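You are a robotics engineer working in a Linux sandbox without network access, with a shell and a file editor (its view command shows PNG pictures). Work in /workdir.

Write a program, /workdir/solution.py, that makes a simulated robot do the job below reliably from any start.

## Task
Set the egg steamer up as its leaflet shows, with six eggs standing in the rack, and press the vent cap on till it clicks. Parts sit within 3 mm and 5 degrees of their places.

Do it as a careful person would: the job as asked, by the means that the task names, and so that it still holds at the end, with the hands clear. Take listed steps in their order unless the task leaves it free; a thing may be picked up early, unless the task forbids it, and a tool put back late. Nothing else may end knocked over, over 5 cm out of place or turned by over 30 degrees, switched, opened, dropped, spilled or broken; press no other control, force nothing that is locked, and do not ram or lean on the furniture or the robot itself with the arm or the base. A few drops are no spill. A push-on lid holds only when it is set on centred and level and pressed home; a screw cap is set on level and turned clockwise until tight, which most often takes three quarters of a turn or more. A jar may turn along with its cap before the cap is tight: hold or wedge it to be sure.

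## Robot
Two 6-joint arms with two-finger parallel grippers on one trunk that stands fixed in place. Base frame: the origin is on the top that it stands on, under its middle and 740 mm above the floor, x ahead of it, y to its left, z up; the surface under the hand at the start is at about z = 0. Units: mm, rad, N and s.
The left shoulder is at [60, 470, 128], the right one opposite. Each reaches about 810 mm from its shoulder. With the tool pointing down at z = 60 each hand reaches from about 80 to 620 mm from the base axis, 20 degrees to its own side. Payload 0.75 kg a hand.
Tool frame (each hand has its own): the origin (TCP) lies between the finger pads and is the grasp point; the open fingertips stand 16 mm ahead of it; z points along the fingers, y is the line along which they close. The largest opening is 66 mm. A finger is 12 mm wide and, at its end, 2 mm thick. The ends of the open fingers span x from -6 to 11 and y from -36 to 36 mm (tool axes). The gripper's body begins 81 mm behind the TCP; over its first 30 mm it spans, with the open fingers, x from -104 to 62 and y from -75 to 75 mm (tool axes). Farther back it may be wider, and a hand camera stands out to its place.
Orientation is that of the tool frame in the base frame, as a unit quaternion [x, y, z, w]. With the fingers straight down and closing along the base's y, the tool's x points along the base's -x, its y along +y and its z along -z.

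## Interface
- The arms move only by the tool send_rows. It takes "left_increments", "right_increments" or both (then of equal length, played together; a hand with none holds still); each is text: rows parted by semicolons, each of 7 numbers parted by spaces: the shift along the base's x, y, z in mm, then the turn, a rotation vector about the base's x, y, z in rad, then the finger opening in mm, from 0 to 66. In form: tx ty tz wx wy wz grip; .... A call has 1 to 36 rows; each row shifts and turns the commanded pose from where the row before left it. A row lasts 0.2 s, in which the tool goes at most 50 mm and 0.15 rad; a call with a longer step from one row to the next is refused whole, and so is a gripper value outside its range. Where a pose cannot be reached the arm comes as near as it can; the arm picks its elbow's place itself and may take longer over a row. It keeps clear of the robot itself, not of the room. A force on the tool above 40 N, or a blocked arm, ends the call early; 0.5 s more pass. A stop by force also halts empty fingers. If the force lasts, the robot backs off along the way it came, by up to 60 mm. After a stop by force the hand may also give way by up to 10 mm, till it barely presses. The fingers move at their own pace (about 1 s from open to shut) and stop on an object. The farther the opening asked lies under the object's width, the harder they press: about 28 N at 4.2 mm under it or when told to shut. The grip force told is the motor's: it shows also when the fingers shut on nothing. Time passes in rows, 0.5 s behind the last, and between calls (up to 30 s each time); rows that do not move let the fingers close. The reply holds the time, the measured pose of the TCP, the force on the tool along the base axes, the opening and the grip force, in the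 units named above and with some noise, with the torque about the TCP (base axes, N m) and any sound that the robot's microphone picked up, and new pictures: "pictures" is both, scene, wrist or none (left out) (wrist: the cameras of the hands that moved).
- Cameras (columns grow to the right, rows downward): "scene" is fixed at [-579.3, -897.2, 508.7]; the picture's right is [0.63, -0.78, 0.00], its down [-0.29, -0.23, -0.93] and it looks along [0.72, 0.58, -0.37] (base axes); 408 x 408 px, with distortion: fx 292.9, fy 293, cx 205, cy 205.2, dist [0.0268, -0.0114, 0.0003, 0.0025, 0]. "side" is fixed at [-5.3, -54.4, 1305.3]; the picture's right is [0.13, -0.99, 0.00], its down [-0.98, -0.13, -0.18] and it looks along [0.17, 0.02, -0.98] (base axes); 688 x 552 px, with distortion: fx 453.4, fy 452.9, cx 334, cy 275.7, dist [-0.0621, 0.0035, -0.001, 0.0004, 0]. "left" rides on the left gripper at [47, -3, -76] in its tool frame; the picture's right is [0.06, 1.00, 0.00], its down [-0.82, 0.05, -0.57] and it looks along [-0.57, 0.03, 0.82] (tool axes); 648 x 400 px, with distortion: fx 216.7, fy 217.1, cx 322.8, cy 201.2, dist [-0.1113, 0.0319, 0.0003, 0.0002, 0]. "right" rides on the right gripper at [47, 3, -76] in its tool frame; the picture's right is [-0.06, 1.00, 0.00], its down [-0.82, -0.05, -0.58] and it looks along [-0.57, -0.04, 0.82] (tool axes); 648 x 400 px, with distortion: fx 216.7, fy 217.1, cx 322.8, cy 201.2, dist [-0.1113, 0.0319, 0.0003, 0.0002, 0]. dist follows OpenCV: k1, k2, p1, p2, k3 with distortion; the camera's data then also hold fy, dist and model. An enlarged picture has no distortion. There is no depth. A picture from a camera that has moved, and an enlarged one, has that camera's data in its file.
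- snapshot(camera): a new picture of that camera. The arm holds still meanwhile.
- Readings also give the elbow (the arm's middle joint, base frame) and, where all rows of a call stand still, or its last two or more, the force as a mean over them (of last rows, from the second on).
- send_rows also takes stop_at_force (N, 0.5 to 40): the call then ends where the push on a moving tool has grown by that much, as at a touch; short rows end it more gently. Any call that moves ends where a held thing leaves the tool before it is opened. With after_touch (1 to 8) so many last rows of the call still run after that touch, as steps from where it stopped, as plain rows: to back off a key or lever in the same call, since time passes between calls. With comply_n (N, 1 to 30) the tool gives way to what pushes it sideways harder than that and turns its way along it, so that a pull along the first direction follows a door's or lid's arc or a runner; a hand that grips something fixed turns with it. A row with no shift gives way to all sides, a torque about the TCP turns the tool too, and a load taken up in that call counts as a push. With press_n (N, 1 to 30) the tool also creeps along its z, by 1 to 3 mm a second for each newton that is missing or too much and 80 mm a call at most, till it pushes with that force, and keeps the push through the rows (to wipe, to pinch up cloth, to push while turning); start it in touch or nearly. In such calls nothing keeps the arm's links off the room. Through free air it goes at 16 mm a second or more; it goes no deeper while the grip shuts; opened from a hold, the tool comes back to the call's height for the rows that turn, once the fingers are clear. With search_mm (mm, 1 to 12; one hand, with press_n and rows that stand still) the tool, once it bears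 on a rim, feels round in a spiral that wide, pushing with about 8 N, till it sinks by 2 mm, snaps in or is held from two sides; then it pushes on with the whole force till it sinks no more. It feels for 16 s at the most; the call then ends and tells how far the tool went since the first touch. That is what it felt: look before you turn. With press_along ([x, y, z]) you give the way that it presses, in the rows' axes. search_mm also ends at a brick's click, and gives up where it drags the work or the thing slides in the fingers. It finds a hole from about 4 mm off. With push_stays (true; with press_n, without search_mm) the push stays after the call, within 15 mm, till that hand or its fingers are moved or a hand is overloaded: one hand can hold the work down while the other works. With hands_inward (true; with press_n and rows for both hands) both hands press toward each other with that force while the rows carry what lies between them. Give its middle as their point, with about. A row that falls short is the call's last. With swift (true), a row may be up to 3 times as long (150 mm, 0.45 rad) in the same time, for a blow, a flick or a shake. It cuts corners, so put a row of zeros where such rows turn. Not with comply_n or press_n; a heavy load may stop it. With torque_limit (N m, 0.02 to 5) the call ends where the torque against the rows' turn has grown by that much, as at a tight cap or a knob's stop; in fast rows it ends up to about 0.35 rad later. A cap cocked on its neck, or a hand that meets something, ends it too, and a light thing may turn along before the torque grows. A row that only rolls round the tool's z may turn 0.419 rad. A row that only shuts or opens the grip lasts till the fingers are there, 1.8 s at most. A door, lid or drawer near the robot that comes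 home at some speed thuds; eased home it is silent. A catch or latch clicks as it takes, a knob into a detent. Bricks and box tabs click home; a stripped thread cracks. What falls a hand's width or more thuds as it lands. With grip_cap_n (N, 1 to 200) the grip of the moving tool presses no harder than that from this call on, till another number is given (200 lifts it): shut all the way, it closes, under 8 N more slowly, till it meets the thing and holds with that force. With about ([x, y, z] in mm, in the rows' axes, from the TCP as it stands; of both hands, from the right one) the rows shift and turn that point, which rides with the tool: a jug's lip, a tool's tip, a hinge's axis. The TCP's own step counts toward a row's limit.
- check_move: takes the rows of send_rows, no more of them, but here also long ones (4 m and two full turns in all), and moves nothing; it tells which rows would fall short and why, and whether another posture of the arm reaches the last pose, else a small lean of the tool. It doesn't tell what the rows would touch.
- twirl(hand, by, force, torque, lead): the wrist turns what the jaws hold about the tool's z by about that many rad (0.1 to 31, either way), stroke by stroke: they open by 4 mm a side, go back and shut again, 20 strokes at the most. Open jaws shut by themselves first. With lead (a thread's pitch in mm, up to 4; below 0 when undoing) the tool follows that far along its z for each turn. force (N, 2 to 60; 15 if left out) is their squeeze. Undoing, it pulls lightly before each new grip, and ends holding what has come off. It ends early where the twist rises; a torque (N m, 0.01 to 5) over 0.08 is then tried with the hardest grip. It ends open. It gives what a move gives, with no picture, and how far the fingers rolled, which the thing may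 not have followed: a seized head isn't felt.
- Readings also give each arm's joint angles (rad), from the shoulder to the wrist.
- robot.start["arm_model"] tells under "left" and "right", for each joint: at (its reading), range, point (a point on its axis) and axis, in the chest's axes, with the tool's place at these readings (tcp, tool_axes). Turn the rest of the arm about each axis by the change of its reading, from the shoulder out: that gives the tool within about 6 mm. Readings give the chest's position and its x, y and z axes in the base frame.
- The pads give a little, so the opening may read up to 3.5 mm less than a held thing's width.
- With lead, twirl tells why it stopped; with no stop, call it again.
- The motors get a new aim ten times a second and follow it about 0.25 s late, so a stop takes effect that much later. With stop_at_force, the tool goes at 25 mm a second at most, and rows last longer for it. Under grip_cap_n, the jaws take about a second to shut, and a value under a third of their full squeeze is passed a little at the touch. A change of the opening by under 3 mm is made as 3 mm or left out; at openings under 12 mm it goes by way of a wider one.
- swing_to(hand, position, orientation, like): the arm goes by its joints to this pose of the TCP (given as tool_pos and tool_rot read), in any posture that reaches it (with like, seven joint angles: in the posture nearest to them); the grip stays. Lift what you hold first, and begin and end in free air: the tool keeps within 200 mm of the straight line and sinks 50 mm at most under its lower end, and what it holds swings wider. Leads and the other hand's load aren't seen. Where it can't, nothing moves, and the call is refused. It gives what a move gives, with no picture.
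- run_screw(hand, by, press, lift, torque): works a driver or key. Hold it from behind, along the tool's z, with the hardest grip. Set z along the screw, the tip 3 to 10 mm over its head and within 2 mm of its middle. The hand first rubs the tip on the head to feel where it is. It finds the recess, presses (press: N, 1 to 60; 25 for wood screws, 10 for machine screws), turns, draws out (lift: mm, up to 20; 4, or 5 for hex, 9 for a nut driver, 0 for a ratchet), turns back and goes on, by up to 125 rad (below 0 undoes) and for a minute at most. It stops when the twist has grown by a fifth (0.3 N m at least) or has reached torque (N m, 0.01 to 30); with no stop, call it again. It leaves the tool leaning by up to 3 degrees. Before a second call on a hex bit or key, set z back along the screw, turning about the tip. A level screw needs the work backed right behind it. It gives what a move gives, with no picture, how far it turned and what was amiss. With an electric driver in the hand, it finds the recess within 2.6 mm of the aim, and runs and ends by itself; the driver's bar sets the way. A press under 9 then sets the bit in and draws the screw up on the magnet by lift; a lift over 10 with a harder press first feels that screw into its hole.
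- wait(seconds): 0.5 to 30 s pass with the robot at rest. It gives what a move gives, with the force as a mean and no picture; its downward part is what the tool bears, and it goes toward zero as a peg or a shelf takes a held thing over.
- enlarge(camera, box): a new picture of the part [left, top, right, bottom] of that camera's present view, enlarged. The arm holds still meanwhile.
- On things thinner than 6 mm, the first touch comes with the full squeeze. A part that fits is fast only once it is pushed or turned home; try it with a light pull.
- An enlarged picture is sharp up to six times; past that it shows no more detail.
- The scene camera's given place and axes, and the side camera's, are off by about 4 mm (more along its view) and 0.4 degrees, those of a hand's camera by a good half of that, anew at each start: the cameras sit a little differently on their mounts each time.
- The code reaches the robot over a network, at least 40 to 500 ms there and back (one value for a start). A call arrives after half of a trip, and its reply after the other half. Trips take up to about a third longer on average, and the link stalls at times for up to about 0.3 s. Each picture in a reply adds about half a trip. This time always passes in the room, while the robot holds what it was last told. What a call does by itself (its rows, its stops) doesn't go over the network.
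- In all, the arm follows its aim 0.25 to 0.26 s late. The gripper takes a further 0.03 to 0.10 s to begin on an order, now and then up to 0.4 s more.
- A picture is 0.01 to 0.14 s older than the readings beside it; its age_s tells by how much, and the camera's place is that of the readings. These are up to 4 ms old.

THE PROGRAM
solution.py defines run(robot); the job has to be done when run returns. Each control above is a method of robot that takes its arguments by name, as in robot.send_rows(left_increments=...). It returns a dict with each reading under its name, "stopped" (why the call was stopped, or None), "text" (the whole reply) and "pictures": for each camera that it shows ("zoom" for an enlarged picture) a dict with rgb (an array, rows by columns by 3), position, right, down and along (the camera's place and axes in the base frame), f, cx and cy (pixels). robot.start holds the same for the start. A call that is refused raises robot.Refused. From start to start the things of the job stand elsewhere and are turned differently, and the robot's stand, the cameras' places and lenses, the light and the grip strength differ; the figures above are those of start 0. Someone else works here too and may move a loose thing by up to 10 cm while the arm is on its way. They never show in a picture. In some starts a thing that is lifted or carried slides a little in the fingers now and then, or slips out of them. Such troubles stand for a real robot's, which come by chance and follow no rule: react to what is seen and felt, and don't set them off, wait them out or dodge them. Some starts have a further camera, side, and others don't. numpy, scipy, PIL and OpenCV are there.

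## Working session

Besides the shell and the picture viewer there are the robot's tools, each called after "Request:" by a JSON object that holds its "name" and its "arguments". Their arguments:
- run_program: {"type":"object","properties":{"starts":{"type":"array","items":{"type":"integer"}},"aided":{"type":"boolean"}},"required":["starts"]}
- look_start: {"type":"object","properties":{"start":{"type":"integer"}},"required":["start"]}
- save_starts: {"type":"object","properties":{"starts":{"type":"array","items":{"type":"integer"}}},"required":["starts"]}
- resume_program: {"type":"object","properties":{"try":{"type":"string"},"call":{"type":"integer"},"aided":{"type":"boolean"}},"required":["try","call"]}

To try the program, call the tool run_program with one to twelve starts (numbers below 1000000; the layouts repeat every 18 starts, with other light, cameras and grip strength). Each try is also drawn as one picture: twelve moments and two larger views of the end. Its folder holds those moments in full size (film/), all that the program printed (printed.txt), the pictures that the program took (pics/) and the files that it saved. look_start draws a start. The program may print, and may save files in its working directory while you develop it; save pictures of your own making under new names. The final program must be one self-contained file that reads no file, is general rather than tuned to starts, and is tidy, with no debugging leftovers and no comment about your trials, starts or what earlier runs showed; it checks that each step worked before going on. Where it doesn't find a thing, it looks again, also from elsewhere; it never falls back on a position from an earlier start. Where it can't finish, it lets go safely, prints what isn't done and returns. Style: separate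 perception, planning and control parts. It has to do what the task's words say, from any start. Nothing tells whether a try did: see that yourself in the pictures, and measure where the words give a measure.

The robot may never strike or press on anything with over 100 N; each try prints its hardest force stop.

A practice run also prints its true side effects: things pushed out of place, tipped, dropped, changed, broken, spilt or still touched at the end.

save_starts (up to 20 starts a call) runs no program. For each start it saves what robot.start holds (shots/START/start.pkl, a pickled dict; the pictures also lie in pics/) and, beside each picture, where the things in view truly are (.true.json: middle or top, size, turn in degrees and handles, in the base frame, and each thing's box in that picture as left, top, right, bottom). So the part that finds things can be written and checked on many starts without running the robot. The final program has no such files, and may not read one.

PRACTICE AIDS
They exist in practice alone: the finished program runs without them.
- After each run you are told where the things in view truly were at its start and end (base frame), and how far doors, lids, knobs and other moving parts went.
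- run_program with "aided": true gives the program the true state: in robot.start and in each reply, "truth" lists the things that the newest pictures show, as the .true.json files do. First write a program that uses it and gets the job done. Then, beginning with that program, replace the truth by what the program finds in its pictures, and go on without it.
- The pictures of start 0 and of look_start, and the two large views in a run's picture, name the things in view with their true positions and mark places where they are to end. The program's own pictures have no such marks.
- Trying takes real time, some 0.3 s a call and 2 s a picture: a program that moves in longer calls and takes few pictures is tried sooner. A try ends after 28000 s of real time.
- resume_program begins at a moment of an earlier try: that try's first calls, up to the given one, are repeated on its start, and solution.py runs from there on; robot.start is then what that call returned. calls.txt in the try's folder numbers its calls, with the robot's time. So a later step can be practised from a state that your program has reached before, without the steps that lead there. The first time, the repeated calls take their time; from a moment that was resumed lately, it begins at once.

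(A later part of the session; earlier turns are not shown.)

```bash
cd /workdir; W=170 dev/lg 038_start505 18 58 | cut -c1-170
```

```text
 18 sighting #18 vent cap 0.74 [353 -439 0] lean 0 | err [-6.2 1.1 0] lean 0 tt 0 ye 0.0
 18 #18 side vent cap sc 0.76 wk 0.71 seen 1.00 [0 0 -0.3] [0 0 0]
 18 -> vent cap | err [-6.2 0.8 -0.1] lean 0 tt 0 ye 0.0
 18 sighting #5 egg stand 0.77 [342 423 0] lean 0
 18 sighting #6 egg stand 0.35 [469 699 0] lean 0
 18 PLAN dish [281 246 0] left cost 13.8 tilt 0.24 
 20 #20 JOINT 6 sc 0.66 wk 0.62 [11.3 2.9 5.6] [-0.4 -0.4 1.3]
 20 -> lid | err [-4.4 -0.7 -0.5] lean 0 tt 0 ye 0.0
 20 #20 left lid sc 0.65 wk 0.57 seen 0.98 [-0.3 0.3 0.5] [-0.2 -0.1 0]
 20 -> lid | err [-4.8 0.1 -0.5] lean 0 tt 0 ye 0.0
 20 #20 left rack sc 0.71 wk 0.67 seen 0.96 [0.5 -0.7 -0.3] [0 0 -0.1]
 20 -> rack | err [-3.6 -0.1 0] lean 0 tt 0 ye -0.1
 20 #20 left base sc 0.63 wk 0.56 seen 0.76 [0.1 -0.7 0] [0.2 0 0.2]
 20 -> base | err [-0.7 -0.5 -0.7] lean 0 tt 0 ye 0.4
 20 #20 left dish sc 0.71 wk 0.66 seen 0.76 [0.1 0.5 0.3] [0 0.1 -0.1]
 20 -> dish | err [-5.2 -0.4 -0.5] lean 0 tt 0 ye -0.0
 20 #20 left tier sc 0.56 wk 0.47 seen 0.77 [0.4 0.1 -0.2] [0.1 0 0.1]
 20 -> tier | err [-5.2 -1.1 -0.6] lean 0 tt 0 ye -0.3
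 22 #22 JOINT 6 sc 0.68 wk 0.60 [0.1 -1.2 0.5] [0 -0.5 0.1]
 22 -> dish | err [-4.6 -0.3 -0.5] lean 0 tt 0 ye -0.0
 22 #22 left dish sc 0.68 wk 0.59 seen 1.00 [0.2 -0.5 0.3] [0 -0.1 0.1]
 22 -> dish | err [-4.1 -0.7 -0.5] lean 0 tt 0 ye -0.0
 22 #22 left rack sc 0.69 wk 0.64 seen 0.76 [-0.2 0.6 -0.1] [0.1 0 0.1]
 22 -> rack | err [-3.2 -0.9 -0.1] lean 0 tt 0 ye -0.2
 22 #22 left tier sc 0.71 wk 0.57 seen 0.63 [-0.3 -0.3 -0.1] [0.1 0.1 0]
 22 -> tier | err [-4.7 -1.8 -0.6] lean 0 tt 0 ye -0.4
 24 #24 JOINT 6 sc 0.70 wk 0.65 [0.2 0.6 -2.2] [0.2 0 0]
 24 -> collar | err [-4.8 -0.6 -0.1] lean 0 tt 0 ye -0.3
 24 #24 left collar sc 0.74 wk 0.65 seen 1.00 [0.7 -0.1 -0.4] [0.1 0 0.1]
 24 -> collar | err [-4.5 -0.5 -0.1] lean 0 tt 0 ye -0.3
 24 #24 left tier sc 0.67 wk 0.63 seen 0.93 [-0.5 -0.1 -0.1] [0 0.1 0]
 24 -> tier | err [-4.8 -2.2 -0.4] lean 0 tt 0 ye -0.5
 24 #24 left base sc 0.67 wk 0.63 seen 0.73 [-0.1 0.3 -0.1] [0 -0.1 -0.1]
 24 -> base | err [-0.4 -1.2 -0.7] lean 0 tt 0 ye 0.2
 24 #24 left dish sc 0.70 wk 0.64 seen 0.58 [0.6 0.3 0] [0 0 0]
 24 -> dish | err [-4.2 -1.2 -0.7] lean 0 tt 0 ye -0.1
 24 #24 left lid sc 0.71 wk 0.66 seen 0.57 [0.1 0.1 -0.1] [-0.1 0.1 0.1]
 24 -> lid | err [-4.8 -1.4 -0.5] lean 0 tt 0 ye -0.1
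 24 #24 left rack sc 0.77 wk 0.72 seen 0.57 [-0.5 -0.4 -0.2] [0 0 0]
 24 -> rack | err [-3.9 -1.6 0.1] lean 0 tt 0 ye -0.3
 26 #26 left dish sc 0.74 wk 0.61 seen 0.75 [0.2 0 -0.2] [0.1 0 0]
 26 #26 left dish wide sc 0.75 wk 0.62 seen 0.75 [0.2 -0.1 -0.2] [0.2 0.1 -0.1]
 26 -> dish | err [-4.3 -1.1 -0.8] lean 0 tt 0 ye -0.1
 27 fingers (14,) 13.6 0.1
 29 #29 left dish sc 0.74 wk 0.49 seen 0.52 [0.3 -0.3 0] [0 0 0]
 29 #29 left dish wide sc 0.75 wk 0.50 seen 0.52 [0.2 -1 -0.3] [0 0.3 -0.1]
 29 -> dish | err [-4.2 -1.3 -0.8] lean 0 tt 0 ye -0.1
 30 settle 1.2/1.5 calls 1 [0.6 0.1 -0.1] [0.1 -0.2 0.1] F [1.5, -0.5, 3.9]
 31 fingers (0, 200) 1.8 22.8
 33 #33 left dish held sc 0.79 wk 0.65 seen 0.34 [0.8 -0.1 -1.3] [0 -1.2 0]
 33 #33 left dish held wide sc 0.79 wk 0.65 seen 0.34 [0.7 -0.4 -1.3] [0 -1.2 0]
 33 -> dish | err [-4.6 -1.3 -0.9] lean 1 tt 1 ye -0.2
 35 #35 left dish held sc 0.71 wk 0.61 seen 0.34 [-0.1 -0.3 -0.2] [-0.1 0 0]
 35 #35 left dish held wide sc 0.71 wk 0.61 seen 0.34 [-0.2 -0.9 -0.3] [-0.1 0.1 0]
 35 -> dish | err [-5.8 -1.8 -0.5] lean 1 tt 1 ye 0.1
 35 #35 JOINT 1 sc 0.66 wk 0.27 [-0.6 -0.1 0.4] [-0.1 0 -0.2]
 35 -> base | err [-0.9 -0.5 -0.6] lean 0 tt 0 ye 0.1
 35 #35 left base sc 0.65 wk 0.21 seen 0.20 [-0.2 -0.1 0.2] [0 0 -0.1]
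 35 #35 left base wide sc 0.65 wk 0.27 seen 0.19 [-0.3 -0.2 0.2] [0 0 -0.2]
 35 -> base | err [-1 -0.4 -0.6] lean 0 tt 0 ye 0.1
 37 #37 left dish held sc 0.72 wk 0.61 seen 0.34 [-0.1 -0.1 -0.1] [0 0 0]
 37 #37 left dish held wide sc 0.72 wk 0.62 seen 0.34 [-0.1 -0.5 -0.3] [0 0.2 0]
 37 -> dish | err [-5.6 -1.2 -0.7] lean 0 tt 0 ye -0.0
 40 settle 0.5/1.3 calls 3 [0.4 0.2 -0.4] [0.1 0 -0.4] F [-1.8, 2.2, 1.1]
 41 #41 left dish held sc 0.66 wk 0.51 seen 0.34 [0 0 0] [0.1 0 0]
 41 #41 left dish held wide sc 0.60 wk 0.51 seen 0.33 [1.8 0.6 1.2] [1.4 -0.4 -1.8]
 41 -> dish | err [-5.6 -1.2 -0.2] lean 0 tt 0 ye -0.3
 41 #41 JOINT 1 sc 0.84 wk 0.67 [-0.2 0.2 -0.4] [0 0 0]
 41 -> base | err [-0.9 -0.4 -0.6] lean 0 tt 0 ye 0.0
 41 #41 left base sc 0.84 wk 0.67 seen 0.17 [-0.1 0.1 -0.2] [0 0 0]
 41 #41 left base wide sc 0.85 wk 0.68 seen 0.17 [-0.2 0.1 -0.2] [0 0 -0.1]
 41 -> base | err [-0.9 -0.3 -0.6] lean 0 tt 0 ye 0.0
 41 misfit dish [0.8 0.1] [0.1 -0.6 16.4]
 43 #43 left dish held sc 0.71 wk 0.61 seen 0.34 [0 0 0] [-0.1 0.1 0]
 43 #43 left dish held wide sc 0.72 wk 0.61 seen 0.34 [-0.1 -0.2 -0.1] [-0.1 0.1 0]
 43 -> dish | err [-5.2 -1.4 -0.5] lean 0 tt 0 ye 0.1
 47 settle 0.5/1.3 calls 4 [0.5 -0.3 -0.4] [0.1 0 0] F [2.1, -3.3, 1.9]
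 48 #48 left dish held sc 0.67 wk 0.53 seen 0.34 [0 0 0] [0 0 0]
 48 #48 left dish held wide sc 0.58 wk 0.50 seen 0.34 [1.9 1 1.4] [1.5 -0.6 -1.8]
 48 -> dish | err [-5.4 -1.6 -0.2] lean 0 tt 0 ye 0.0
 48 #48 JOINT 1 sc 0.83 wk 0.65 [-0.1 0 0.1] [0 0 0]
 48 -> base | err [-0.9 -0.4 -0.6] lean 0 tt 0 ye 0.0
 48 #48 left base sc 0.83 wk 0.65 seen 0.17 [-0.1 0 0.1] [0 0 0]
 48 #48 left base wide sc 0.84 wk 0.66 seen 0.17 [-0.1 -0.2 0.1] [0 0 -0.1]
 48 -> base | err [-1 -0.4 -0.6] lean 0 tt 0 ye -0.0
 48 misfit dish [0.7 -0.3] [-0.2 -0.6 16]
 49 fingers (13,) 12.6 0.0
 52 #52 JOINT 2 sc 0.65 wk 0.54 [0.3 -0.1 0.2] [-0.1 0 0]
 52 -> base | err [-1 -0.4 -0.6] lean 0 tt 0 ye 0.0
 52 #52 left base sc 0.83 wk 0.60 seen 0.48 [0.1 -0.2 0.1] [0 0 0]
 52 #52 left base wide sc 0.83 wk 0.60 seen 0.48 [0.1 -0.2 0.1] [0 0 0]
 52 -> base | err [-1.1 -0.6 -0.6] lean 0 tt 0 ye 0.0
 52 #52 left dish sc 0.62 wk 0.59 seen 0.71 [3 0.4 0.3] [-0.4 0.1 0.5]
 52 -> dish | err [-3.1 -1 -0.1] lean 0 tt 0 ye 0.5
 52 #52 left dish sc 0.62 wk 0.58 seen 0.72 [0 0 0] [-0.1 0 0]
 52 #52 left dish wide sc 0.70 wk 0.65 seen 0.75 [-1.9 -0.6 2] [2.1 0.7 -0.7]
 52 -> dish | err [-4.9 -2 1.9] lean 2 tt 0 ye -0.1
 52 OFF dish [-0.1 -1.1 2.3] [1.2 5.3] lean 1.9 yaw -0.1
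 52 Trying again, as the dish is not in its place.
 53 Trying again, as no way was found to take the dish.
 56 #56 JOINT 5 sc 0.66 wk 0.63 [-0.4 0.2 0] [0 0.1 0]
 56 -> tier | err [-6 -1.6 -0.4] lean 0 tt 0 ye -0.4
 56 #56 left tier sc 0.81 wk 0.75 seen 0.97 [0 -0.1 0] [0 0 0]
 56 -> tier | err [-6 -1.6 -0.4] lean 0 tt 0 ye -0.4
 56 #56 left base sc 0.50 wk 0.47 seen 0.97 [-0.3 0.2 -0.1] [0 0 0]
 56 -> base | err [-1.1 -0.4 -0.7] lean 0 tt 0 ye 0.0
 56 #56 left collar sc 0.78 wk 0.72 seen 0.65 [-0.5 -0.2 0.1] [0.1 0 0]
 56 -> collar | err [-5.5 -0.3 -0.1] lean 0 tt 0 ye -0.3
 57 sighting #57 dish 0.69 [235 13 21] lean 0 | err [-4.7 -0.8 -0.3] lean 0 tt 0 ye 0.3
 57 #57 left dish sc 0.74 wk 0.67 seen 1.00 [0 0 0] [0 0 0]
 57 -> dish | err [-4.7 -0.8 -0.3] lean 0 tt 0 ye 0.3
 57 Trying again, as no way was found to take the dish.
```

```bash
cd /workdir; cat src/40_planning.py
```

```text
# =============================================================================
# Planning
# =============================================================================

DOWN = turn_y(np.pi)
HALVES = (0.0, np.pi)
QUARTERS = (np.pi / 2, -np.pi / 2)


@dataclass
class Grip:
    """How one kind of part is held."""
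    holds: list         # (frame between the pads, which close along its y; cost of that hold)
    depth: float        # how far the fingertips reach past that frame
    width: float        # the opening that is read while the part is held
    approach: float     # opening on the way down to the part
    release: float      # opening when letting go
    force: float = 200
    pitches: tuple = (0, 0.15, 0.3, 0.45, 0.6)
    drop: float = 1.0   # height above its seat at which the part is let go
    play: float = 0.04  # by how much the part may turn as the fingers take it
    slip: float = 0.15  # by how much it may turn if it slips
    sag: float = 0.0    # by how much it tips for each mm that its middle lies beside the pads

    def fits(self, opening):
        return opening > 0.35 * self.width and abs(opening - self.width) < 3 + 0.08 * self.width

    def grasps(self):
        """Every tool pose, in the part's frame, from which the part can be held, with its cost."""
        pitches = sorted({sign * pitch for pitch in self.pitches for sign in (-1, 1)})
        for (hold, cost), pitch in itertools.product(self.holds, pitches):
            yield hold @ pose(turn_y(pitch) @ DOWN) @ pose(origin=-self.pinch), cost

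    @property
    def pinch(self):
        """The point between the pads, in the tool frame."""
        return FINGERTIP - self.depth * UP

    def doubt(self, local, shift, spin, across=1.0):
        """Covariance of a held part's pose `local` if it may shift and turn between the pads.

        Against the pads it gives only by the share `across` of what it does along them.
        """
        sigmas = np.array([shift, shift * across, shift, spin * across, spin, spin * across])
        pivot = lever(self.pinch, local[:3, 3]) * sigmas
        return pivot @ pivot.T

    def hanging(self, tool, frame):
        """The pose in the tool frame that a part takes on as it is lifted from `frame`."""
        local = inverse(tool) @ frame
        tip = turn(self.sag * np.cross(tool[2, :3], local[:3, 3] - self.pinch))
        return pose(tip, self.pinch - tip @ self.pinch) @ local


def wall_holds(offset, z, slant):
    """Holds on the walls, best in the middle of a long one."""
    holds = []
    for quarter, (along, cost) in itertools.product(range(4), ((0, 0), (-12, 6), (12, 6))):
        short = quarter % 2
        wall_frame = pose(turn_z(quarter * np.pi / 2)) @ pose(
            turn((-slant, 0, 0)), (along, STACK_CORE[1 - short] + offset, z))
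        holds += [(wall_frame @ pose(turn_z(yaw)), cost + 8 * short) for yaw in HALVES]
    return holds


def centre_holds(z, yaws):
    return [(pose(turn_z(yaw), z * UP), 0) for yaw in yaws]


GRIPS = {
    DISH: Grip(wall_holds(18.5, 15, 0.24), 4, 1.6, 14, 13, drop=16.5),
    RACK: Grip(centre_holds(22, HALVES), 8, 5, 36, 24),
    EGG: Grip(centre_holds(0, ALL_ROUND), 8, 41.5, 60, 49, 12, drop=2.5, play=0.01,
              pitches=(0, 0.2, 0.4, 0.6, 0.8, 0.95, 1.25, 1.6, 1.9, 2.2, 2.5, 2.8)),
    COLLAR: Grip(wall_holds(31.5, 45, 0.0), 8, 2.7, 28, 16, drop=10.0, sag=0.0006),
    TIER: Grip(centre_holds(24, QUARTERS), 8, 5, 36, 24),
    CUP: Grip(centre_holds(19, ALL_ROUND), 6, 50, 66, 64, 4),
    LID: Grip(centre_holds(46, ALL_ROUND), 5, 32.4, 54, 48),
    CAP: Grip(centre_holds(9, ALL_ROUND), 5, 29, 52, 44, drop=7.0, play=0.01, slip=0.02),
}
SLIDING_GRIPS = {   # for parts that are slid where they lie; the rack's fin is free of eggs at its ends
    RACK: Grip([(pose(turn_z(yaw), (x, 0, 30)), 0) for yaw in HALVES for x in (-20, 20)], 4, 5, 15, 15),
    COLLAR: GRIPS[COLLAR],
}


@dataclass
class Seat:
    """A place for a part: `local` on the thing `support`, or on the table without one."""
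    support: Thing
    local: np.ndarray

    @property
    def final(self):
        """Whether a part stays here, rather than being taken again."""
        return self.support is not None and lean(self.local) < 0.1

    def turned(self, yaw):
        return Seat(self.support, self.local @ pose(turn_z(yaw)))

    def pose(self):
        return self.support.pose() @ self.local if self.support else self.local

    def misfit(self, thing, height=0.0):
        """How far a thing is from `height` above this seat: sideways, and up at its highest."""
        kind, local = thing.kind, inverse(shifted(self.pose(), height * UP)) @ thing.pose()
        skew = 0 if kind.round else abs(wrapped(heading(local), np.pi))
        rises = apply(local, kind.skin)[:, 2] - kind.skin[:, 2]
        return np.array([np.hypot(*local[:2, 3]) + 0.5 * skew * kind.half_size[0], rises.max()])

    def drop(self, kind):
        return GRIPS[kind].drop if self.support else 0.5


@dataclass
class Plan:
    hand: str
    grasp: np.ndarray       # the tool's pose in the part's frame
    seat: Seat
    cost: float
    opening: float = None   # of the fingers on their way to the part


def cheapest(plans):
    return min((plan for plan in plans if plan and np.isfinite(plan.cost)),
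               default=None, key=lambda plan: plan.cost)


class Terrain:
    """The heights of what stands on the table, and the way that keeps lowest over them."""

    CELL = 5.0
    BESIDE, ABOVE = 11.0, 13.0  # room that is kept from things, as a load may slide in the fingers
    LOWEST = 17.0               # height at which the bare table is crossed
    HARMLESS_FALL = 20.0
    SLOPE = 2.5                 # of the way up and down
    POINTS = level_grid(*TABLE, CELL, 0)

    def __init__(self, heights, bodies):
        self.heights = np.float32(heights)
        for kind, frame in bodies:
            points = apply(frame, kind.skin)
            levels = 2 * np.ceil(points[:, 2] / 2)
            for level in np.unique(levels):
                hull = cv2.convexHull(self._cells(points[levels >= level]))
                layer = cv2.fillPoly(np.zeros_like(self.heights), [hull], level)
                self.heights = np.maximum(self.heights, layer)

    def _cells(self, points):
        return np.int32(np.round((points[..., :2] - TABLE[0]) / self.CELL))

    def _disc(self, radius):
        offsets = np.arange(-(radius // self.CELL), radius // self.CELL + 1) * self.CELL
        return np.uint8(np.hypot(offsets, offsets[:, None]) <= radius)

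    def _passing_heights(self, load):
        """For each cell, the least height of a point round which the points `load` are carried."""
        reach, ground = np.hypot(*load[:, :2].T), np.maximum(self.heights, self.LOWEST - self.ABOVE)
        radii = (0, 10, 16, 21, 26, 32, 40, 50, 65, 85, 110, 140, 180)
        return self.ABOVE + np.max(
            [cv2.dilate(ground, self._disc(outer + self.BESIDE)) - load[reach >= inner, 2].min()
             for inner, outer in zip(radii, radii[1:]) if inner < reach.max()], 0)

    def _cheapest_cells(self, costs, start, goal):
        """The cells (rows, columns) of the cheapest way between two points."""
        numbers = np.arange(costs.size).reshape(costs.shape)
        steps = np.array([(0, 1), (1, 0), (1, 1), (1, -1), (1, 2), (2, 1), (1, -2), (2, -1)])
        here = numbers[2:-2, 2:-2].reshape(-1, 1)
        there = here + steps @ (costs.shape[1], 1)
        weights = np.hypot(*steps.T) * (costs.flat[here] + costs.flat[there])
        links = coo_matrix((weights.ravel(), (here.repeat(len(steps)), there.ravel())), (costs.size,) * 2)
        inner = np.subtract(costs.shape, 3)
        first, last = (numbers[tuple(np.clip(self._cells(end)[::-1], 2, inner))] for end in (start, goal))
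        following = dijkstra(links.tocsr(), False, last, return_predecessors=True)[1]
        way = [first]
        while way[-1] != last:
            way.append(following[way[-1]])
        return np.unravel_index(way, costs.shape)

    def way(self, start, goal, load, tolls):
        """Evenly spaced points from above `start` to above `goal`; `tolls` adds a cost to each cell."""
        passing = self._passing_heights(load)
        fall = passing + load[:, 2].min() - cv2.erode(self.heights, self._disc(10))
        costs = 1 + tolls + 0.02 * passing + 0.15 * np.maximum(0, fall - self.HARMLESS_FALL)
        corners = self.POINTS[self._cheapest_cells(cv2.GaussianBlur(costs, (0, 0), 1.5), start, goal)]
        corners = np.vstack([start, corners[1:-1], goal])[:, :2]
        along = np.r_[0, np.cumsum(np.linalg.norm(np.diff(corners, axis=0), axis=1) + 1e-6)]
        marks = np.linspace(0, along[-1], 12 + int(along[-1] / 8))
        points = np.transpose([np.interp(marks, along, axis) for axis in corners.T])
        points[1:-1] = gaussian_filter1d(points, 1.2, axis=0, mode="nearest")[1:-1]
        columns, rows = np.clip(self._cells(points), 0, np.subtract(passing.shape[::-1], 1)).T
        ramps = self.SLOPE * np.maximum(0, np.abs(marks - marks[:, None]) - self.CELL)
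        return np.c_[points, (passing[rows, columns] - ramps).max(1)]


class Planner:
    """Chooses grasps and paths from the present estimate of the world."""

    CRUISE = 110.0          # loose things on the table are lower than this
    PICK_RISE, PLACE_RISE = 40.0, 70.0      # straight way needed above a grasp and a seat
    RELAY_COST = 16.0       # of putting a part down for the other hand to take
    MAST = Kind("mast", [Solid([(-9, 0), (52, 0), (52, 45), (32, 60), (32, 400), (-9, 400)])])
    ARM_FOOT = Kind("arm foot", [Solid([(-9, 0), (112, 0), (112, 14), (84, 14), (84, 170),
                                        (-9, 170)])])
    LEAFLET_FOOT, LEAFLET_SLOPE = 535.0, 0.6    # leaflets lean at the back of the table

    def __init__(self, world, clutter, permits):
        """`permits(hand, tools, opening)` tells whether the robot would let a hand follow a path."""
        self.world, self.clutter, self.permits = world, clutter, permits
        self.fixtures = [(self.MAST, pose())] + [
            (self.ARM_FOOT, pose(origin=arm.linkage.shoulder * (1, 1, 0)))
            for arm in world.arms.values()]
        self.bad_grasps = []    # tool poses at which picking has failed
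        self.relays = Counter()     # how often each part has been put down on its way

    # ---- costs

    def parts(self, but=None):
        return [(thing.kind, thing.pose()) for thing in self.world.things
                if thing is not but and not thing.holder]

    def bodies(self, but=None):
        return self.fixtures + self.parts(but)

    def stands(self):
        return [] if self.clutter.stand is None else [(EGG_STAND, self.clutter.stand)]

    @staticmethod
    def clearance(points, bodies):
        """Least distance of points from the bodies, up to 20 mm."""
        least = 20.0
        for kind, frame in bodies:
            local = apply(inverse(frame), points)
            near = ((np.hypot(local[:, 0], local[:, 1]) < kind.radius + least)
                    & (local[:, 2] < kind.top + least))
            if near.any():
                least = min(least, kind.clearance(local[near]).min())
        return least

    def posture_cost(self, hand, tool, rise):
        """Cost of working at a tool pose; infinite if it or the way above is out of reach."""
        arm = self.world.arms[hand]
        tilt = np.pi - lean(tool)
        if tilt > 1.0:
            return np.inf
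        q = arm.solve(tool)
        if arm.linkage.margin(q) < 0.06:
            return np.inf
        if arm.linkage.margin(arm.solve(shifted(tool, rise * UP))) < 0.05:
            return np.inf
        return (8 * tilt + 10 * tilt ** 2 + 0.05 * q[5] ** 2 + 0.5 * q[3] ** 2
                + 6 * max(0, 0.6 - arm.linkage.margin(q)) ** 2)

    def crowding_cost(self, tool, opening, bodies):
        """Cost of what lies round the hand at a pose; infinite if it would touch."""
        points = apply(tool, hand_skin(opening))
        gap = self.clearance(np.vstack([points, points + 12 * UP, points + 30 * UP]), bodies)
        if gap < 0.5 or points[:, 2].min() < 1:
            return np.inf
        leaflet = (points[:, 0] - self.LEAFLET_FOOT - self.LEAFLET_SLOPE * points[:, 2]).max()
        clutter = self.clutter.around(points) * np.clip((self.CRUISE - points[:, 2]) / 50, 0, 1)
        return (20 / (gap + 2) + 0.05 * max(0, leaflet + 15)
                + 2 * clutter.max() + 8 * clutter.mean())

    def guard_cost(self, hand, tool, opening):
        """Cost of a grasp at or beyond the bounds that the robot keeps round its own body."""
        if (self.clearance(apply(tool, hand_skin(opening)), self.fixtures) >= 20
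                and all(distance(tool, frame) > 210 for _, frame in self.fixtures)):
            return 0
        path = self.route(hand, self.hover(hand, tool)) + [self.raised(hand, tool, self.PICK_RISE), tool]
        inward = unit((self.world.arms[hand].linkage.shoulder - tool[:3, 3]) * (1, 1, 0))
        if not self.permits(hand, path, opening):
            return np.inf
        return 0 if self.permits(hand, path + [shifted(tool, 5 * inward)], opening) else 8

    def repeat_cost(self, tool):
        return sum(10 * (np.abs(twist_between(tool, bad) / np.repeat([25, 0.5], 3)).max() < 1)
                   for bad in self.bad_grasps)

    # ---- grasps and seats

    def next_move(self, things, seat, working):
        """(thing, plan) for the part that is easiest to bring to a seat, or toward it."""
        moves, hands = [], {hand: 3 * (hand != working) for hand in self.world.arms}
        for thing in sorted(things, key=lambda thing: distance(thing.pose(), seat.pose()))[:3]:
            plan = self.transfer(thing, [seat], hands)
            if not plan or plan.cost > self.RELAY_COST + 6:
                plan = cheapest([plan, self.relay(thing, seat), self.righting(thing, seat, hands)])
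            if plan:
                moves.append((thing, plan))
            if plan and plan.cost < 8:
                break
        return min(moves, default=(None, None), key=lambda move: move[1].cost)

    def nearest_hand(self, frame):
        arms = self.world.arms
        return min(arms, key=lambda hand: distance(pose(origin=arms[hand].linkage.shoulder), frame))

    def relay(self, thing, seat):
        """A plan to put a thing down where the hand that is nearest to its seat can take it."""
        arms, frame, taker = self.world.arms, thing.pose(), self.nearest_hand(seat.pose())
        for giver in sorted(arms, key=lambda hand: self.reach_cost(hand, frame[:3, 3]) + 3 * (hand != taker)):
            spots, cost = self.free_spots(thing, {giver, taker}), self.RELAY_COST * (1 + self.relays[thing])
            plans = [self.transfer(thing, spots, {giver: cost})]
            if thing.kind is EGG and lean(frame) > 1:   # pointing at the arm, it is easy to stand up
                places = [spot.local[:3, 3] - 4 * UP for spot in spots]
                turns = [turn_z(bearing(place, arms[giver].linkage.shoulder)) for place in places]
                lying = [Seat(None, pose(yaw @ turn_y(1.58), place)) for yaw, place in zip(turns, places)]
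                plans.append(self.transfer(thing, lying, {giver: 2.5 * cost}))
            if cheapest(plans):
                break
        return cheapest(plans)

    def righting(self, thing, seat, hands):
        """A plan to set a lying egg in its hole less askew, from where it can be stood up."""
        plans, bodies = [], self.bodies(thing)
        for tilt in np.arange(0.4, lean(thing.pose()) - 0.5, 0.4) if thing.kind is EGG else ():
            seats = []
            for yaw in ALL_ROUND[::2]:
                nestled = shifted(seat.local, turn_z(yaw) @ (4.3 * np.sin(2 * tilt), 0, 2))
                askew = Seat(seat.support, leaning_egg(nestled, yaw, tilt))
                skin = apply(askew.pose(), EGG.skin)
                if self.clearance(skin[skin[:, 2] > seat.pose()[2, 3] - 4], bodies) > 3:
                    seats.append(askew)
            cost = 12 + 8 * tilt + 5 * tilt ** 2
            plans.append(self.transfer(thing, seats, {hand: hands[hand] + cost for hand in hands}))
        return cheapest(plans)

    def reach_cost(self, hand, point):
        """Cost of taking something at a point, with the fingers leaning as far as is needed."""
        outward = turn_z(bearing(self.world.arms[hand].linkage.shoulder, point))
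        return min(self.posture_cost(hand, pose(outward @ turn_y(-tilt) @ DOWN, point), self.PLACE_RISE)
                   for tilt in (0, 0.3, 0.6))

    def free_spots(self, thing, hands):
        """The best few seats on the bare table that all the given hands can reach."""
        kind, bodies, spots = thing.kind, self.bodies(thing) + self.stands(), []
        room = 340 if lean(thing.pose()) > 1 else 200   # a hand that leans needs more of it
        for x, y in itertools.product(np.arange(100, 480, 25), np.arange(-700, 701, 25)):
            point = np.array([x, y, 35.0])
            cost = sum(self.reach_cost(hand, point) for hand in hands)
            cost += sum(20 * (np.linalg.norm(point - foot[:3, 3]) < room) for _, foot in self.fixtures)
            for yaw in (0.0, np.pi / 2)[:2 - kind.round] if np.isfinite(cost) else ():
                frame = pose(turn_z(yaw), (x, y, -kind.bottom))
                area = apply(frame, np.vstack([kind.skin * (share, share, 1) for share in (0.5, 1)]))
                rim_points = area + 22 * unit((area - frame[:3, 3]) * (1, 1, 0))
                if self.clearance(area, bodies) > 12:
                    spots.append((cost + 30 * self.clutter.around(np.vstack([area, rim_points])).max()
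                                  - 0.2 * self.clearance(rim_points, bodies)
                                  + 0.005 * distance(frame, thing.pose()), frame))
        return [Seat(None, frame) for _, frame in sorted(spots, key=lambda spot: spot[0])[:3]]

    def transfer(self, thing, seats, hands):
        """The cheapest way to put a thing on one of the seats; `hands` gives each hand's cost."""
        kind, frame, bodies = thing.kind, thing.pose(), self.bodies(thing)
        if self.clearance(frame[None, :3, 3] * (1, 1, 0), self.stands()) > 5:
            bodies += self.stands()
        picks = []
        for hand, (grasp, cost) in itertools.product(hands, GRIPS[kind].grasps()):
            tool = frame @ grasp
            if abs(tool[2, 1]) < 0.3:
                cost += hands[hand] + self.posture_cost(hand, tool, self.PICK_RISE)
                picks.append((cost + self.repeat_cost(tool) + 20 * tool[2, 1] ** 2, hand, grasp))
        best, known = None, {}
        for cost, hand, grasp in sorted(picks, key=lambda pick: pick[0]):
            if not cost < (best.cost if best else np.inf):
                break
            crowding, opening = self.approaching(GRIPS[kind], frame @ grasp, bodies)
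            plan = np.isfinite(crowding) and self.placing(kind, hand, grasp, seats, bodies, known)
            if plan and cost + crowding + plan.cost < (best.cost if best else np.inf):
                cost += crowding + plan.cost + self.guard_cost(hand, frame @ grasp, opening)
                best = cheapest([best, Plan(hand, grasp, plan.seat, cost, opening)])
        return best

    def approaching(self, grip, tool, bodies):
        """(cost, opening) for coming down to a grasp; the fingers are narrowed where it is tight."""
        cost = self.crowding_cost(tool, grip.approach, bodies)
        if cost < 7:
            return cost, grip.approach
        narrow = (grip.approach + 2 * grip.release) / 3
        return min((cost, grip.approach), (3 + self.crowding_cost(tool, narrow, bodies), narrow))

    def placing(self, kind, hand, grasp, seats, bodies, known, rise=PLACE_RISE, extra=0.0):
        """The cheapest seat for a part held with this grasp; `known` keeps costs found before."""
        best, grip = None, GRIPS[kind]
        for seat, yaw in itertools.product(seats, ALL_ROUND if kind.round else HALVES):
            seat = seat.turned(yaw)
            tool = shifted(seat.pose() @ grasp, (seat.drop(kind) + extra) * UP)
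            if abs(tool[2, 1]) > abs(grasp[2, 1]) + 0.14:
                continue
            key = (hand, *np.round(tool[:3].ravel(), 2))
            if key not in known:
                known[key] = self.posture_cost(hand, tool, rise)
                if np.isfinite(known[key]):
                    opening = grip.release if seat.final else grip.approach
                    known[key] += self.crowding_cost(tool, opening, bodies)
            if known[key] < (best.cost if best else np.inf):
                best = Plan(hand, grasp, seat, known[key])
        return best

    def sliding(self, thing, seat, working):
        """A plan to slide a thing to a seat close by, or None."""
        grip, frame, bodies = SLIDING_GRIPS[thing.kind], thing.pose(), self.bodies(thing)
        seat = seat.turned(np.pi * (frame[:3, 0] @ seat.pose()[:3, 0] < 0))
        plans = []
        for hand, (grasp, cost) in itertools.product(self.world.arms, grip.grasps()):
            cost += 3 * (hand != working) + self.posture_cost(hand, frame @ grasp, self.PLACE_RISE)
            if np.isfinite(cost):
                cost += self.crowding_cost(frame @ grasp, grip.approach, bodies)
            plans.append(Plan(hand, grasp, seat, cost, grip.approach))
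        return cheapest(plans)

    def setting_down(self, hand, thing, seats):
        """(seat, height above it at which to let go) for a thing as it is now held, or None."""
        for extra in (0.0, 2.0, 4.0):
            plan = self.placing(thing.kind, hand, inverse(thing.local), seats, self.bodies(), {},
                                self.PLACE_RISE / 2, extra)
            if plan:
                return plan.seat, plan.seat.drop(thing.kind) + extra
        return None

    def laying_down(self, hand, thing, seats):
        """A tool pose that lays a thing which hangs askew on the table, at the first seat if any."""
        arm = self.world.arms[hand]
        place = (seats[0].pose() if seats else thing.pose())[:3, 3]
        tool = pose(turn_z(bearing(arm.linkage.shoulder, place)) @ DOWN)
        points = apply(tool, np.vstack([apply(thing.local, thing.kind.skin), hand_skin(arm.opening)]))
        middle = (tool @ thing.local)[:3, 3]
        return shifted(tool, np.r_[place[:2] - middle[:2], 2 - points[:, 2].min()])

    # ---- paths

    def raised(self, hand, tool, rise):
        """The pose above a tool pose, drawn in toward the shoulder if it is out of reach."""
        arm = self.world.arms[hand]
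        inward = unit((arm.linkage.shoulder - tool[:3, 3]) * (1, 1, 0))
        for drawn in range(0, 250, 5):
            above = shifted(tool, rise * UP + drawn * inward)
            if arm.solve(above)[2] > 0.22:
                break
        return above

    def hover(self, hand, tool):
        """The pose from which a part is looked at before it is taken."""
        return self.raised(hand, tool @ pose(origin=-90 * UP), 0)

    def kept_out(self, hand, tool, radius):
        """The pose pushed out to at least `radius` from the arm's own foot."""
        outward = (tool[:3, 3] - self.world.arms[hand].linkage.shoulder) * (1, 1, 0)
        return shifted(tool, unit(outward) * max(0, radius - np.linalg.norm(outward)))

    def terrain(self, ends):
        """What a way between two points has to clear; unknown things are taken to be tall."""
        points, stands = Terrain.POINTS, self.stands()
        unknown = self.clutter.around(points) >= 0.5
        for end in ends:
            unknown &= np.linalg.norm(points - end * (1, 1, 0), axis=2) > 70
        for kind, frame in self.fixtures + stands:
            unknown &= kind.clearance(apply(inverse(frame), points + 10 * UP)) > 25
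        heights = np.where(unknown, self.CRUISE, 0 if stands else EGG_STAND.top)
        return Terrain(heights, stands + self.parts())

    def low_route(self, hand, thing, goal):
        """Tool poses that carry a small part so low that a fall would not harm it, or None."""
        arm = self.world.arms[hand]
        shoulder = arm.linkage.shoulder
        skin = np.vstack([hand_skin(arm.opening), apply(thing.local, thing.kind.skin)])
        middle, first, last = thing.local[:3, 3], arm.q, arm.solve(goal)
        ends = np.array([apply(arm.tool(), middle), apply(goal, middle)])
        load = np.vstack([(skin - middle) @ arm.tool(q)[:3, :3].T for q in np.linspace(first, last, 7)])
        tolls = np.maximum(0, np.linalg.norm(Terrain.POINTS - shoulder, axis=2)
                           - max(520, *np.linalg.norm(ends * (1, 1, 0) - shoulder, axis=1)) - 10)
        for _, frame in self.fixtures:
            tolls += np.maximum(0, 215 - np.linalg.norm(Terrain.POINTS - frame[:3, 3], axis=2)) / 8
        points = self.terrain(ends).way(*ends, load, tolls)
        tools = []
        for point, share in zip(points, (1 - np.cos(np.linspace(0, np.pi, len(points)))) / 2):
            tool = arm.tool(first + share * (last - first))
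            rotation = turn_z(bearing(shoulder, point) - bearing(shoulder, apply(tool, middle))) @ tool[:3, :3]
            tools.append(pose(rotation, point - rotation @ middle))
        tools = tools[int(points[0, 2] < ends[0, 2]):-1 if points[-1, 2] < ends[1, 2] else None] + [goal]
        postures = np.array([arm.solve(tool) for tool in tools])
        swept = np.vstack([apply(tool, skin) for tool in tools])
        if (min(map(arm.linkage.margin, postures)) < 0.045 or np.abs(np.diff(postures, axis=0)).max() > 1
                or self.clearance(swept, self.bodies()) < 0.5):
            return None
        if self.clearance(swept, self.fixtures) < 20 and not self.permits(hand, tools[:36], arm.opening):
            return None
        return tools

    def route(self, hand, goal):
        """Tool poses that lead to a goal over everything in the way."""
        arm, held = self.world.arms[hand], self.world.held()
        skin = hand_skin(66)
        if held and held.holder is arm:
            skin = np.vstack([skin, apply(held.local, held.kind.skin)])
        start, bodies = arm.tool(), self.bodies()
        lows = [apply(end, skin)[:, 2].min() for end in (start, goal)]
        way = twist_between(start, goal)
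        short = np.hypot(*way[:2]) + 120 * np.linalg.norm(way[3:]) < 45
        lowest = min(lows) if short else np.clip(0 if held else max(lows), self.CRUISE, 190)
        best = None
        for height, radius in itertools.product(np.arange(lowest, max(lowest + 1, 260), 15), (0, 320)):
            ends = [self.raised(hand, end, height - low) if height > low + 1 else end
                    for end, low in zip((start, goal), lows)]
            turns = [self.kept_out(hand, end, radius) for end in ends]
            between = np.linspace(arm.solve(turns[0]), arm.solve(turns[1]), 3 if short else 20)
            gap = self.clearance(np.vstack([apply(arm.tool(q), skin) for q in between]), bodies)
            if best is None or gap > best[0] + 2:
                best = gap, [ends[0], *turns, ends[1]]
            if gap > (4 if short else 17):
                break
        over = best[1]
        rise, sink = (min(above[2, 3] - end[2, 3], self.PICK_RISE)
                      for above, end in ((over[0], start), (over[-1], goal)))
        return [self.raised(hand, start, rise), *over, self.raised(hand, goal, sink), goal]

    def aimed(self, hand, rotation, ahead, point, height):
        """The tool pose that has the hand's camera at `height` and a point `ahead` of the fingers' line."""
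        sight = rotation @ (-ahead, 0, 1)
        eye = point - sight * (height - point[2]) / -sight[2]
        return pose(rotation, eye - rotation @ self.world.arms[hand].camera_seat[:3, 3])

    def viewpoint(self, hand, point, height, yaw=0.0, tilt=0.0):
        """A tool pose from which the hand's camera has a point in clear view."""
        shoulder = self.world.arms[hand].linkage.shoulder
        rotation = turn_z(bearing(shoulder, point) + yaw) @ turn_y(-tilt) @ DOWN
        return self.raised(hand, self.kept_out(hand, self.aimed(hand, rotation, 0.22, point, height), 190), 0)

    def slanting_views(self, hand, point):
        """Two tool poses, a quarter turn apart, from which a point is seen at a slant."""
        views = []
        for yaw in ALL_ROUND:
            ideal = self.aimed(hand, turn_z(yaw) @ turn_y(-0.2) @ DOWN, 0.75, point, self.CRUISE + 100)
            tool = self.raised(hand, self.kept_out(hand, ideal, 200), 0)
            cost = self.posture_cost(hand, tool, 0) + self.crowding_cost(tool, 66, self.bodies())
            views.append((min(cost, 99) + 0.3 * distance(tool, ideal), tool))
        pair = min(zip(views, views[6:] + views[:6]), key=lambda pair: pair[0][0] + pair[1][0])
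        return [tool for cost, tool in pair if cost < 99]

    def scan_points(self, near):
        """(hand, point) pairs from which the hands' cameras cover the table, nearest first."""
        shoulders = {hand: arm.linkage.shoulder for hand, arm in self.world.arms.items()}
        rings = ((420, (-1.15, -0.45, 0.3)), (200, (-1.2, 0.0, 1.2)), (590, (-0.75, 0.05)))
        points = []
        for hand in sorted(shoulders, key=lambda hand: np.linalg.norm(shoulders[hand] - near)):
            side = np.sign(shoulders[hand][1])
            own = [shoulders[hand] * (1, 1, 0) + turn_z(side * angle) @ (radius, 0, 0)
                   for radius, angles in rings for angle in angles]
            points += [(hand, point) for point in sorted(own, key=lambda p: np.linalg.norm(p - near))]
        return points

    def parking(self, hand):
        """A pose out to the side, from which the arm hides little of the table."""
        shoulder = self.world.arms[hand].linkage.shoulder
        out = turn_z(np.sign(shoulder[1]) * 1.6)
        return pose(out @ DOWN, shoulder * (1, 1, 0) + out @ (320, 0, 230))
```

```bash
cd /workdir; cat src/30_eyes.py
```

```text
# =============================================================================
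# Perception: looking for parts and at them
# =============================================================================

class Eyes:
    """Takes pictures and keeps the estimate of the world up to date with them."""

    GOOD_SCORE = 0.45
    STANDING = spread(3, 0.5, 0.002, 0.04)      # doubt about a part that has just been found
    STANDING_EGG = spread(3, 4, 0.01, 0.01)     # an egg may rest in a holder
    LYING_EGG = spread(3, 6, 0.2, 0.2)
    ROLLED_EGG = spread(7, 6, 0.22, 0.22)

    def __init__(self, robot, world):
        self.robot, self.world = robot, world
        self.clutter = Clutter()
        self.lenses = {name: Picture(name, data) for name, data in robot.start["pictures"].items()}
        self.let_downs = []     # (kind, pose) of parts that were not there on a closer look

    # ---- taking pictures

    def snapshot(self, camera):
        return Picture(camera, self.robot.snapshot(camera=camera)["pictures"][camera])

    def shoot(self, camera, points):
        """A picture of that part of a camera's view which holds the points."""
        lens = self.lenses[camera]
        local = apply(inverse(self.world.camera_pose(lens)), points)
        pixels = lens.project(local[local[:, 2] > 20])
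        if len(pixels):
            low, high = np.clip([pixels.min(0) - 25, pixels.max(0) + 25], 0, lens.size)
            if (high - low).min() > 30 and ((high - low) / lens.size).max() < 0.8:
                reply = self.robot.enlarge(camera=camera, box=[int(v) for v in (*low, *high)])
                return Picture(camera, reply["pictures"]["zoom"])
        return self.snapshot(camera)

    def overview(self):
        """Overlapping enlargements that cover the table, if there is a camera over it."""
        if "side" not in self.lenses:
            return []
        return [self.shoot("side", np.array([(x, y + dy, 0) for x in (30, 620) for dy in (-240, 240)]))
                for y in (-520, -170, 170, 520)]

    # ---- following known parts

    def update(self, picture, thing, doubt=None, gain=0.05, weakest=-1.0):
        """Measure a thing; it is let move by `doubt` if that raises the score by `gain`.

        Returns the fit, or None if the thing does not show where it should.
        """
        fit = self.world.measure(picture, thing)
        if doubt is not None and fit and fit.score < 0.88:
            wider = self.world.measure(picture, thing, doubt)
            needed = fit.score + min(gain, (1 - fit.score) / 2)
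            if wider and wider.score > max(self.GOOD_SCORE, needed):
                self.world.loosen(thing, doubt)
                fit = wider
        if not fit or fit.score < self.GOOD_SCORE or fit.weakest < weakest:
            return None
        self.world.accept(picture, thing, fit)
        return fit

    def confirm(self, picture, thing, first):
        """Whether a loose part is wholly there on a close look, which also refines its pose."""
        self.world.loosen(thing, spread(1, 0.1, 0.001, 0.01))
        weakest = (0.40 if first else 0.30) - 0.08 * self._let_downs_at(thing.kind, thing.pose())
        if self.update(picture, thing, spread(4, 2, 0.02, 0.05), weakest=weakest):
            return True
        self.let_downs.append((thing.kind, thing.pose()))
        return False

    def stands_upright(self, picture, egg):
        """Whether a loose egg that is taken to be upright plainly shows as such."""
        fit = self.world.measure(picture, egg, self.STANDING_EGG)
        return lean(egg.pose()) < 0.05 and fit is not None and fit.score > 0.85

    def possible_stances(self, egg):
        """Guesses (score, pose, doubt) that between them cover the ways in which an egg may rest."""
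        slants = [(0, 0), *itertools.product(ALL_ROUND[::4], (0.75, 1.6, 2.4)), (0, np.pi)]
        return [(0.0, leaning_egg(egg.pose(), *slant), self.ROLLED_EGG) for slant in slants]

    def narrow_stances(self, picture, egg, guesses):
        """The better guesses at an egg's pose, best first, once a picture has been taken in."""
        narrowed = []
        for score, frame, doubt in guesses:
            fit = self.world.try_out(picture, EGG, frame, doubt, egg)
            if fit and fit.score > 0.4:
                doubt = np.linalg.inv(np.linalg.inv(doubt) + fit.weight) + spread(1.2, 1.2, 0.01, 0.01)
                narrowed.append((score + fit.score, nudged(frame, fit.twist), doubt))
        return sorted(narrowed, key=lambda guess: -guess[0])[:10]

    def _let_downs_at(self, kind, frame):
        return sum(other is kind and distance(place, frame) < 15 for other, place in self.let_downs)

    def look(self, hand, things):
        """A picture of things from a hand's camera."""
        return self.shoot(hand, np.vstack([thing.points() for thing in things]))

    def take_bearings(self, picture):
        """Place a hand's camera, however wrongly it is read, by the large parts."""
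        self.world.sight_fingers(picture)
        large = [thing for thing in self.world.things if not thing.kind.round and not thing.holder]
        large.sort(key=lambda thing: -self.world.outline_of(picture, thing)[1])
        fit = large and self.world.measure_together(picture, large)
        if fit and fit.score > 0.4:
            self.world.accept(picture, large[0], fit)
        for thing in large:
            if self.world.outline_of(picture, thing)[1] > 0.5:
                self.update(picture, thing)

    def follow_steamer(self, picture):
        """Measure the steamer as a whole and part by part. Returns False if it has gone."""
        stack = self.world.steamer()
        fit = self.world.measure_together(picture, stack)
        for poor, moved in ((0.6, spread(6, 0, 0, 0.04)), (0.4, spread(18, 0, 0, 0.08))):
            if fit and fit.score < poor:
                if fit.score < 0.45:
                    self.world.unsettle(picture.camera)
                wider = self.world.measure_together(picture, stack, moved)
                if wider.score > max(0.5, fit.score + 0.15):
                    self.world.loosen(stack[0], moved)
                    fit = wider
        if fit and fit.score < 0.33:
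            return False
        if fit:
            self.world.accept(picture, stack[0], fit)
        for thing in stack:
            shifts = spread(2, 0, 0, 0.015) if thing.kind in (BASE, RACK) else None
            if not thing.kind.round and self.world.outline_of(picture, thing)[1] > 0.17:
                self.update(picture, thing, shifts, gain=0.12)
        return True

    # ---- finding parts

    def discover(self, pictures, least_score, heights=(0.0,)):
        """Add the missing parts that show in the pictures, standing at one of the heights."""
        for kind in (TIER, BASE, RACK, LID, COLLAR, DISH, CUP, EGG, CAP):
            missing = kind.count - len(self.world.all_of(kind))
            found = self.sightings(pictures, kind, heights, missing + 3) if missing else []
            for score, picture, frame, doubt in found:
                score -= 0.1 * kind.round + 0.1 * self._let_downs_at(kind, frame)
                if score > least_score and missing and self._is_free(picture, kind, frame):
                    self._anchor(picture, self.world.add(kind, frame, doubt))
                    missing -= 1
        self.discover_stand(pictures)
        for picture in pictures:
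            self.clutter.add(picture, self.world)

    def discover_stand(self, pictures):
        """Keep track of the egg stand, as long as there are eggs to be carried past it."""
        if not self.world.loose(EGG):
            return
        if self.clutter.stand is not None:
            fits = [self.world.try_out(picture, EGG_STAND, self.clutter.stand, self.STANDING)
                    for picture in pictures]
            if max((fit.score for fit in fits if fit and fit.seen > 0.6), default=1) > 0.4:
                return
        found = self.sightings(pictures, EGG_STAND, [0.0], 2)
        self.clutter.stand = next((frame for score, _, frame, _ in found if score > 0.55), None)

    def rediscover_steamer(self, pictures, least_score):
        """Find the steamer, with all that is on it, by its topmost rim. Returns whether it showed."""
        stack = self.world.steamer()
        base, was = stack[0], stack[0].local
        top = max((thing for thing in stack if thing.kind in (BASE, COLLAR, TIER, LID)),
                  key=lambda thing: thing.pose()[2, 3])
        rim = top.pose()
        places = [(1.0, picture, rim) for picture in pictures[:1]]
        places += self._places(pictures, top.kind, [rim[2, 3]], 3)[:3]
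        best = least_score, None, was, None
        for _, picture, frame in places:
            yaw = wrapped(heading(frame) - heading(rim), np.pi)
            base.local = pose(turn_z(yaw), (*frame[:2, 3], 0)) @ pose(origin=(*-rim[:2, 3], 0)) @ was
            close = self.look(picture.camera, stack)
            fit = self.world.measure_together(close, stack, spread(5, 0, 0, 0.05))
            if fit and fit.score > best[0]:
                best = fit.score, close, base.local, fit
            if best[0] > 0.7:
                break
        _, picture, base.local, fit = best
        if fit:
            self.world.loosen(base, spread(40, 0, 0, 0.3))
            self.world.accept(picture, base, fit)
            self.world.loosen(base, spread(2, 0, 0, 0.02))
        return fit is not None

    def _anchor(self, picture, thing):
        """Tie a new thing to the camera that found it, whose errors it shares."""
        fit = self.world.measure(picture, thing)
        self.world.loosen(thing, spread(40, 0, 0, 0.3 * (not thing.kind.round)))
        if fit:
            self.world.accept(picture, thing, fit)

    def _places(self, pictures, kind, heights, most):
        """(match, picture, pose) for places at which a part may stand at one of the heights, best first."""
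        places = []
        for picture, height in itertools.product(pictures, heights):
            finder = Finder(picture, self.world.camera_pose(picture))
            if finder.eye[2] > height + 120:
                places += [(match, picture, frame) for match, frame
                           in finder.places(kind, height - kind.bottom, most)]
        return sorted(places, key=lambda place: -place[0])

    def sightings(self, pictures, kind, heights, most):
        """(score, picture, pose, doubt) for the likeliest free places of a kind, best first."""
        found, tried = [], []
        for _, picture, frame in self._places(pictures, kind, heights, most + kind.count):
            new = all(np.linalg.norm((frame - other)[:3, 3]) > 15 for other in tried)
            if new and len(tried) < most and self._is_free(picture, kind, frame):
                tried.append(frame)
                sighting = self._best_stance(picture, kind, frame)
                if sighting and sighting[0][0] > 0.33 and (kind.round or picture.camera != "side"):
                    close = self.shoot(picture.camera, apply(frame, kind.skin))
                    sighting = self._best_stance(close, kind, frame)
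                found += sighting
        return sorted(found, key=lambda sighting: -sighting[0])

    def _best_stance(self, picture, kind, frame):
        """A list of the one sighting that fits best at a place, or an empty one."""
        stances = [(frame, self.STANDING_EGG if kind is EGG else self.STANDING, 0)]
        if kind is EGG:
            rise = 7 if frame[2, 3] > EGG.top + 10 else -4      # lying on the rack or on the table
            stances += [(pose(turn_z(yaw) @ turn_y(1.52), frame[:3, 3] + rise * UP), self.LYING_EGG, 0.04)
                        for yaw in np.arange(6) * np.pi / 3]
        found = []
        for start, doubt, handicap in stances:
            fit = self.world.try_out(picture, kind, start, doubt)
            if fit and fit.seen > 0.45:
                strain = fit.twist @ np.linalg.solve(doubt + spread(12, 6, 0.03, 0.05), fit.twist)
                score = (fit.score + fit.weakest) / 2 - handicap - 0.01 * strain
                level = np.r_[fit.twist[:2], 0, fit.twist[3:] * (handicap > 0, handicap > 0, 1)]
                found.append((score, picture, nudged(start, level), doubt))
                if score > 0.8 and not handicap:
                    break
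        return sorted(found, key=lambda sighting: -sighting[0])[:1]

    def _is_free(self, picture, kind, frame):
        """Whether a part could stand at a pose, and is not just a known one seen from afar."""
        eye, raised = self.world.camera_pose(picture)[:3, 3], frame[2, 3] + kind.bottom > 20
        if raised and distance(frame, self.world.all_of(BASE)[0].pose()) > BASE.radius:
            return False
        for other in self.world.things:
            if other.holder or (kind is EGG_STAND and other.kind is EGG):
                continue
            middle = apply(inverse(other.pose()), frame[:3, 3])
            outside = np.linalg.norm(np.maximum(np.abs(middle[:2]) - other.kind.half_size, 0))
            if outside < 0.3 * kind.half_size[1] and (other.kind.round or not raised):
                return False
            off_sight = np.cross(unit(frame[:3, 3] - eye), other.pose()[:3, 3] - eye)
            if other.kind is kind and np.linalg.norm(off_sight) < 0.7 * kind.radius:
                return False
        return True
```

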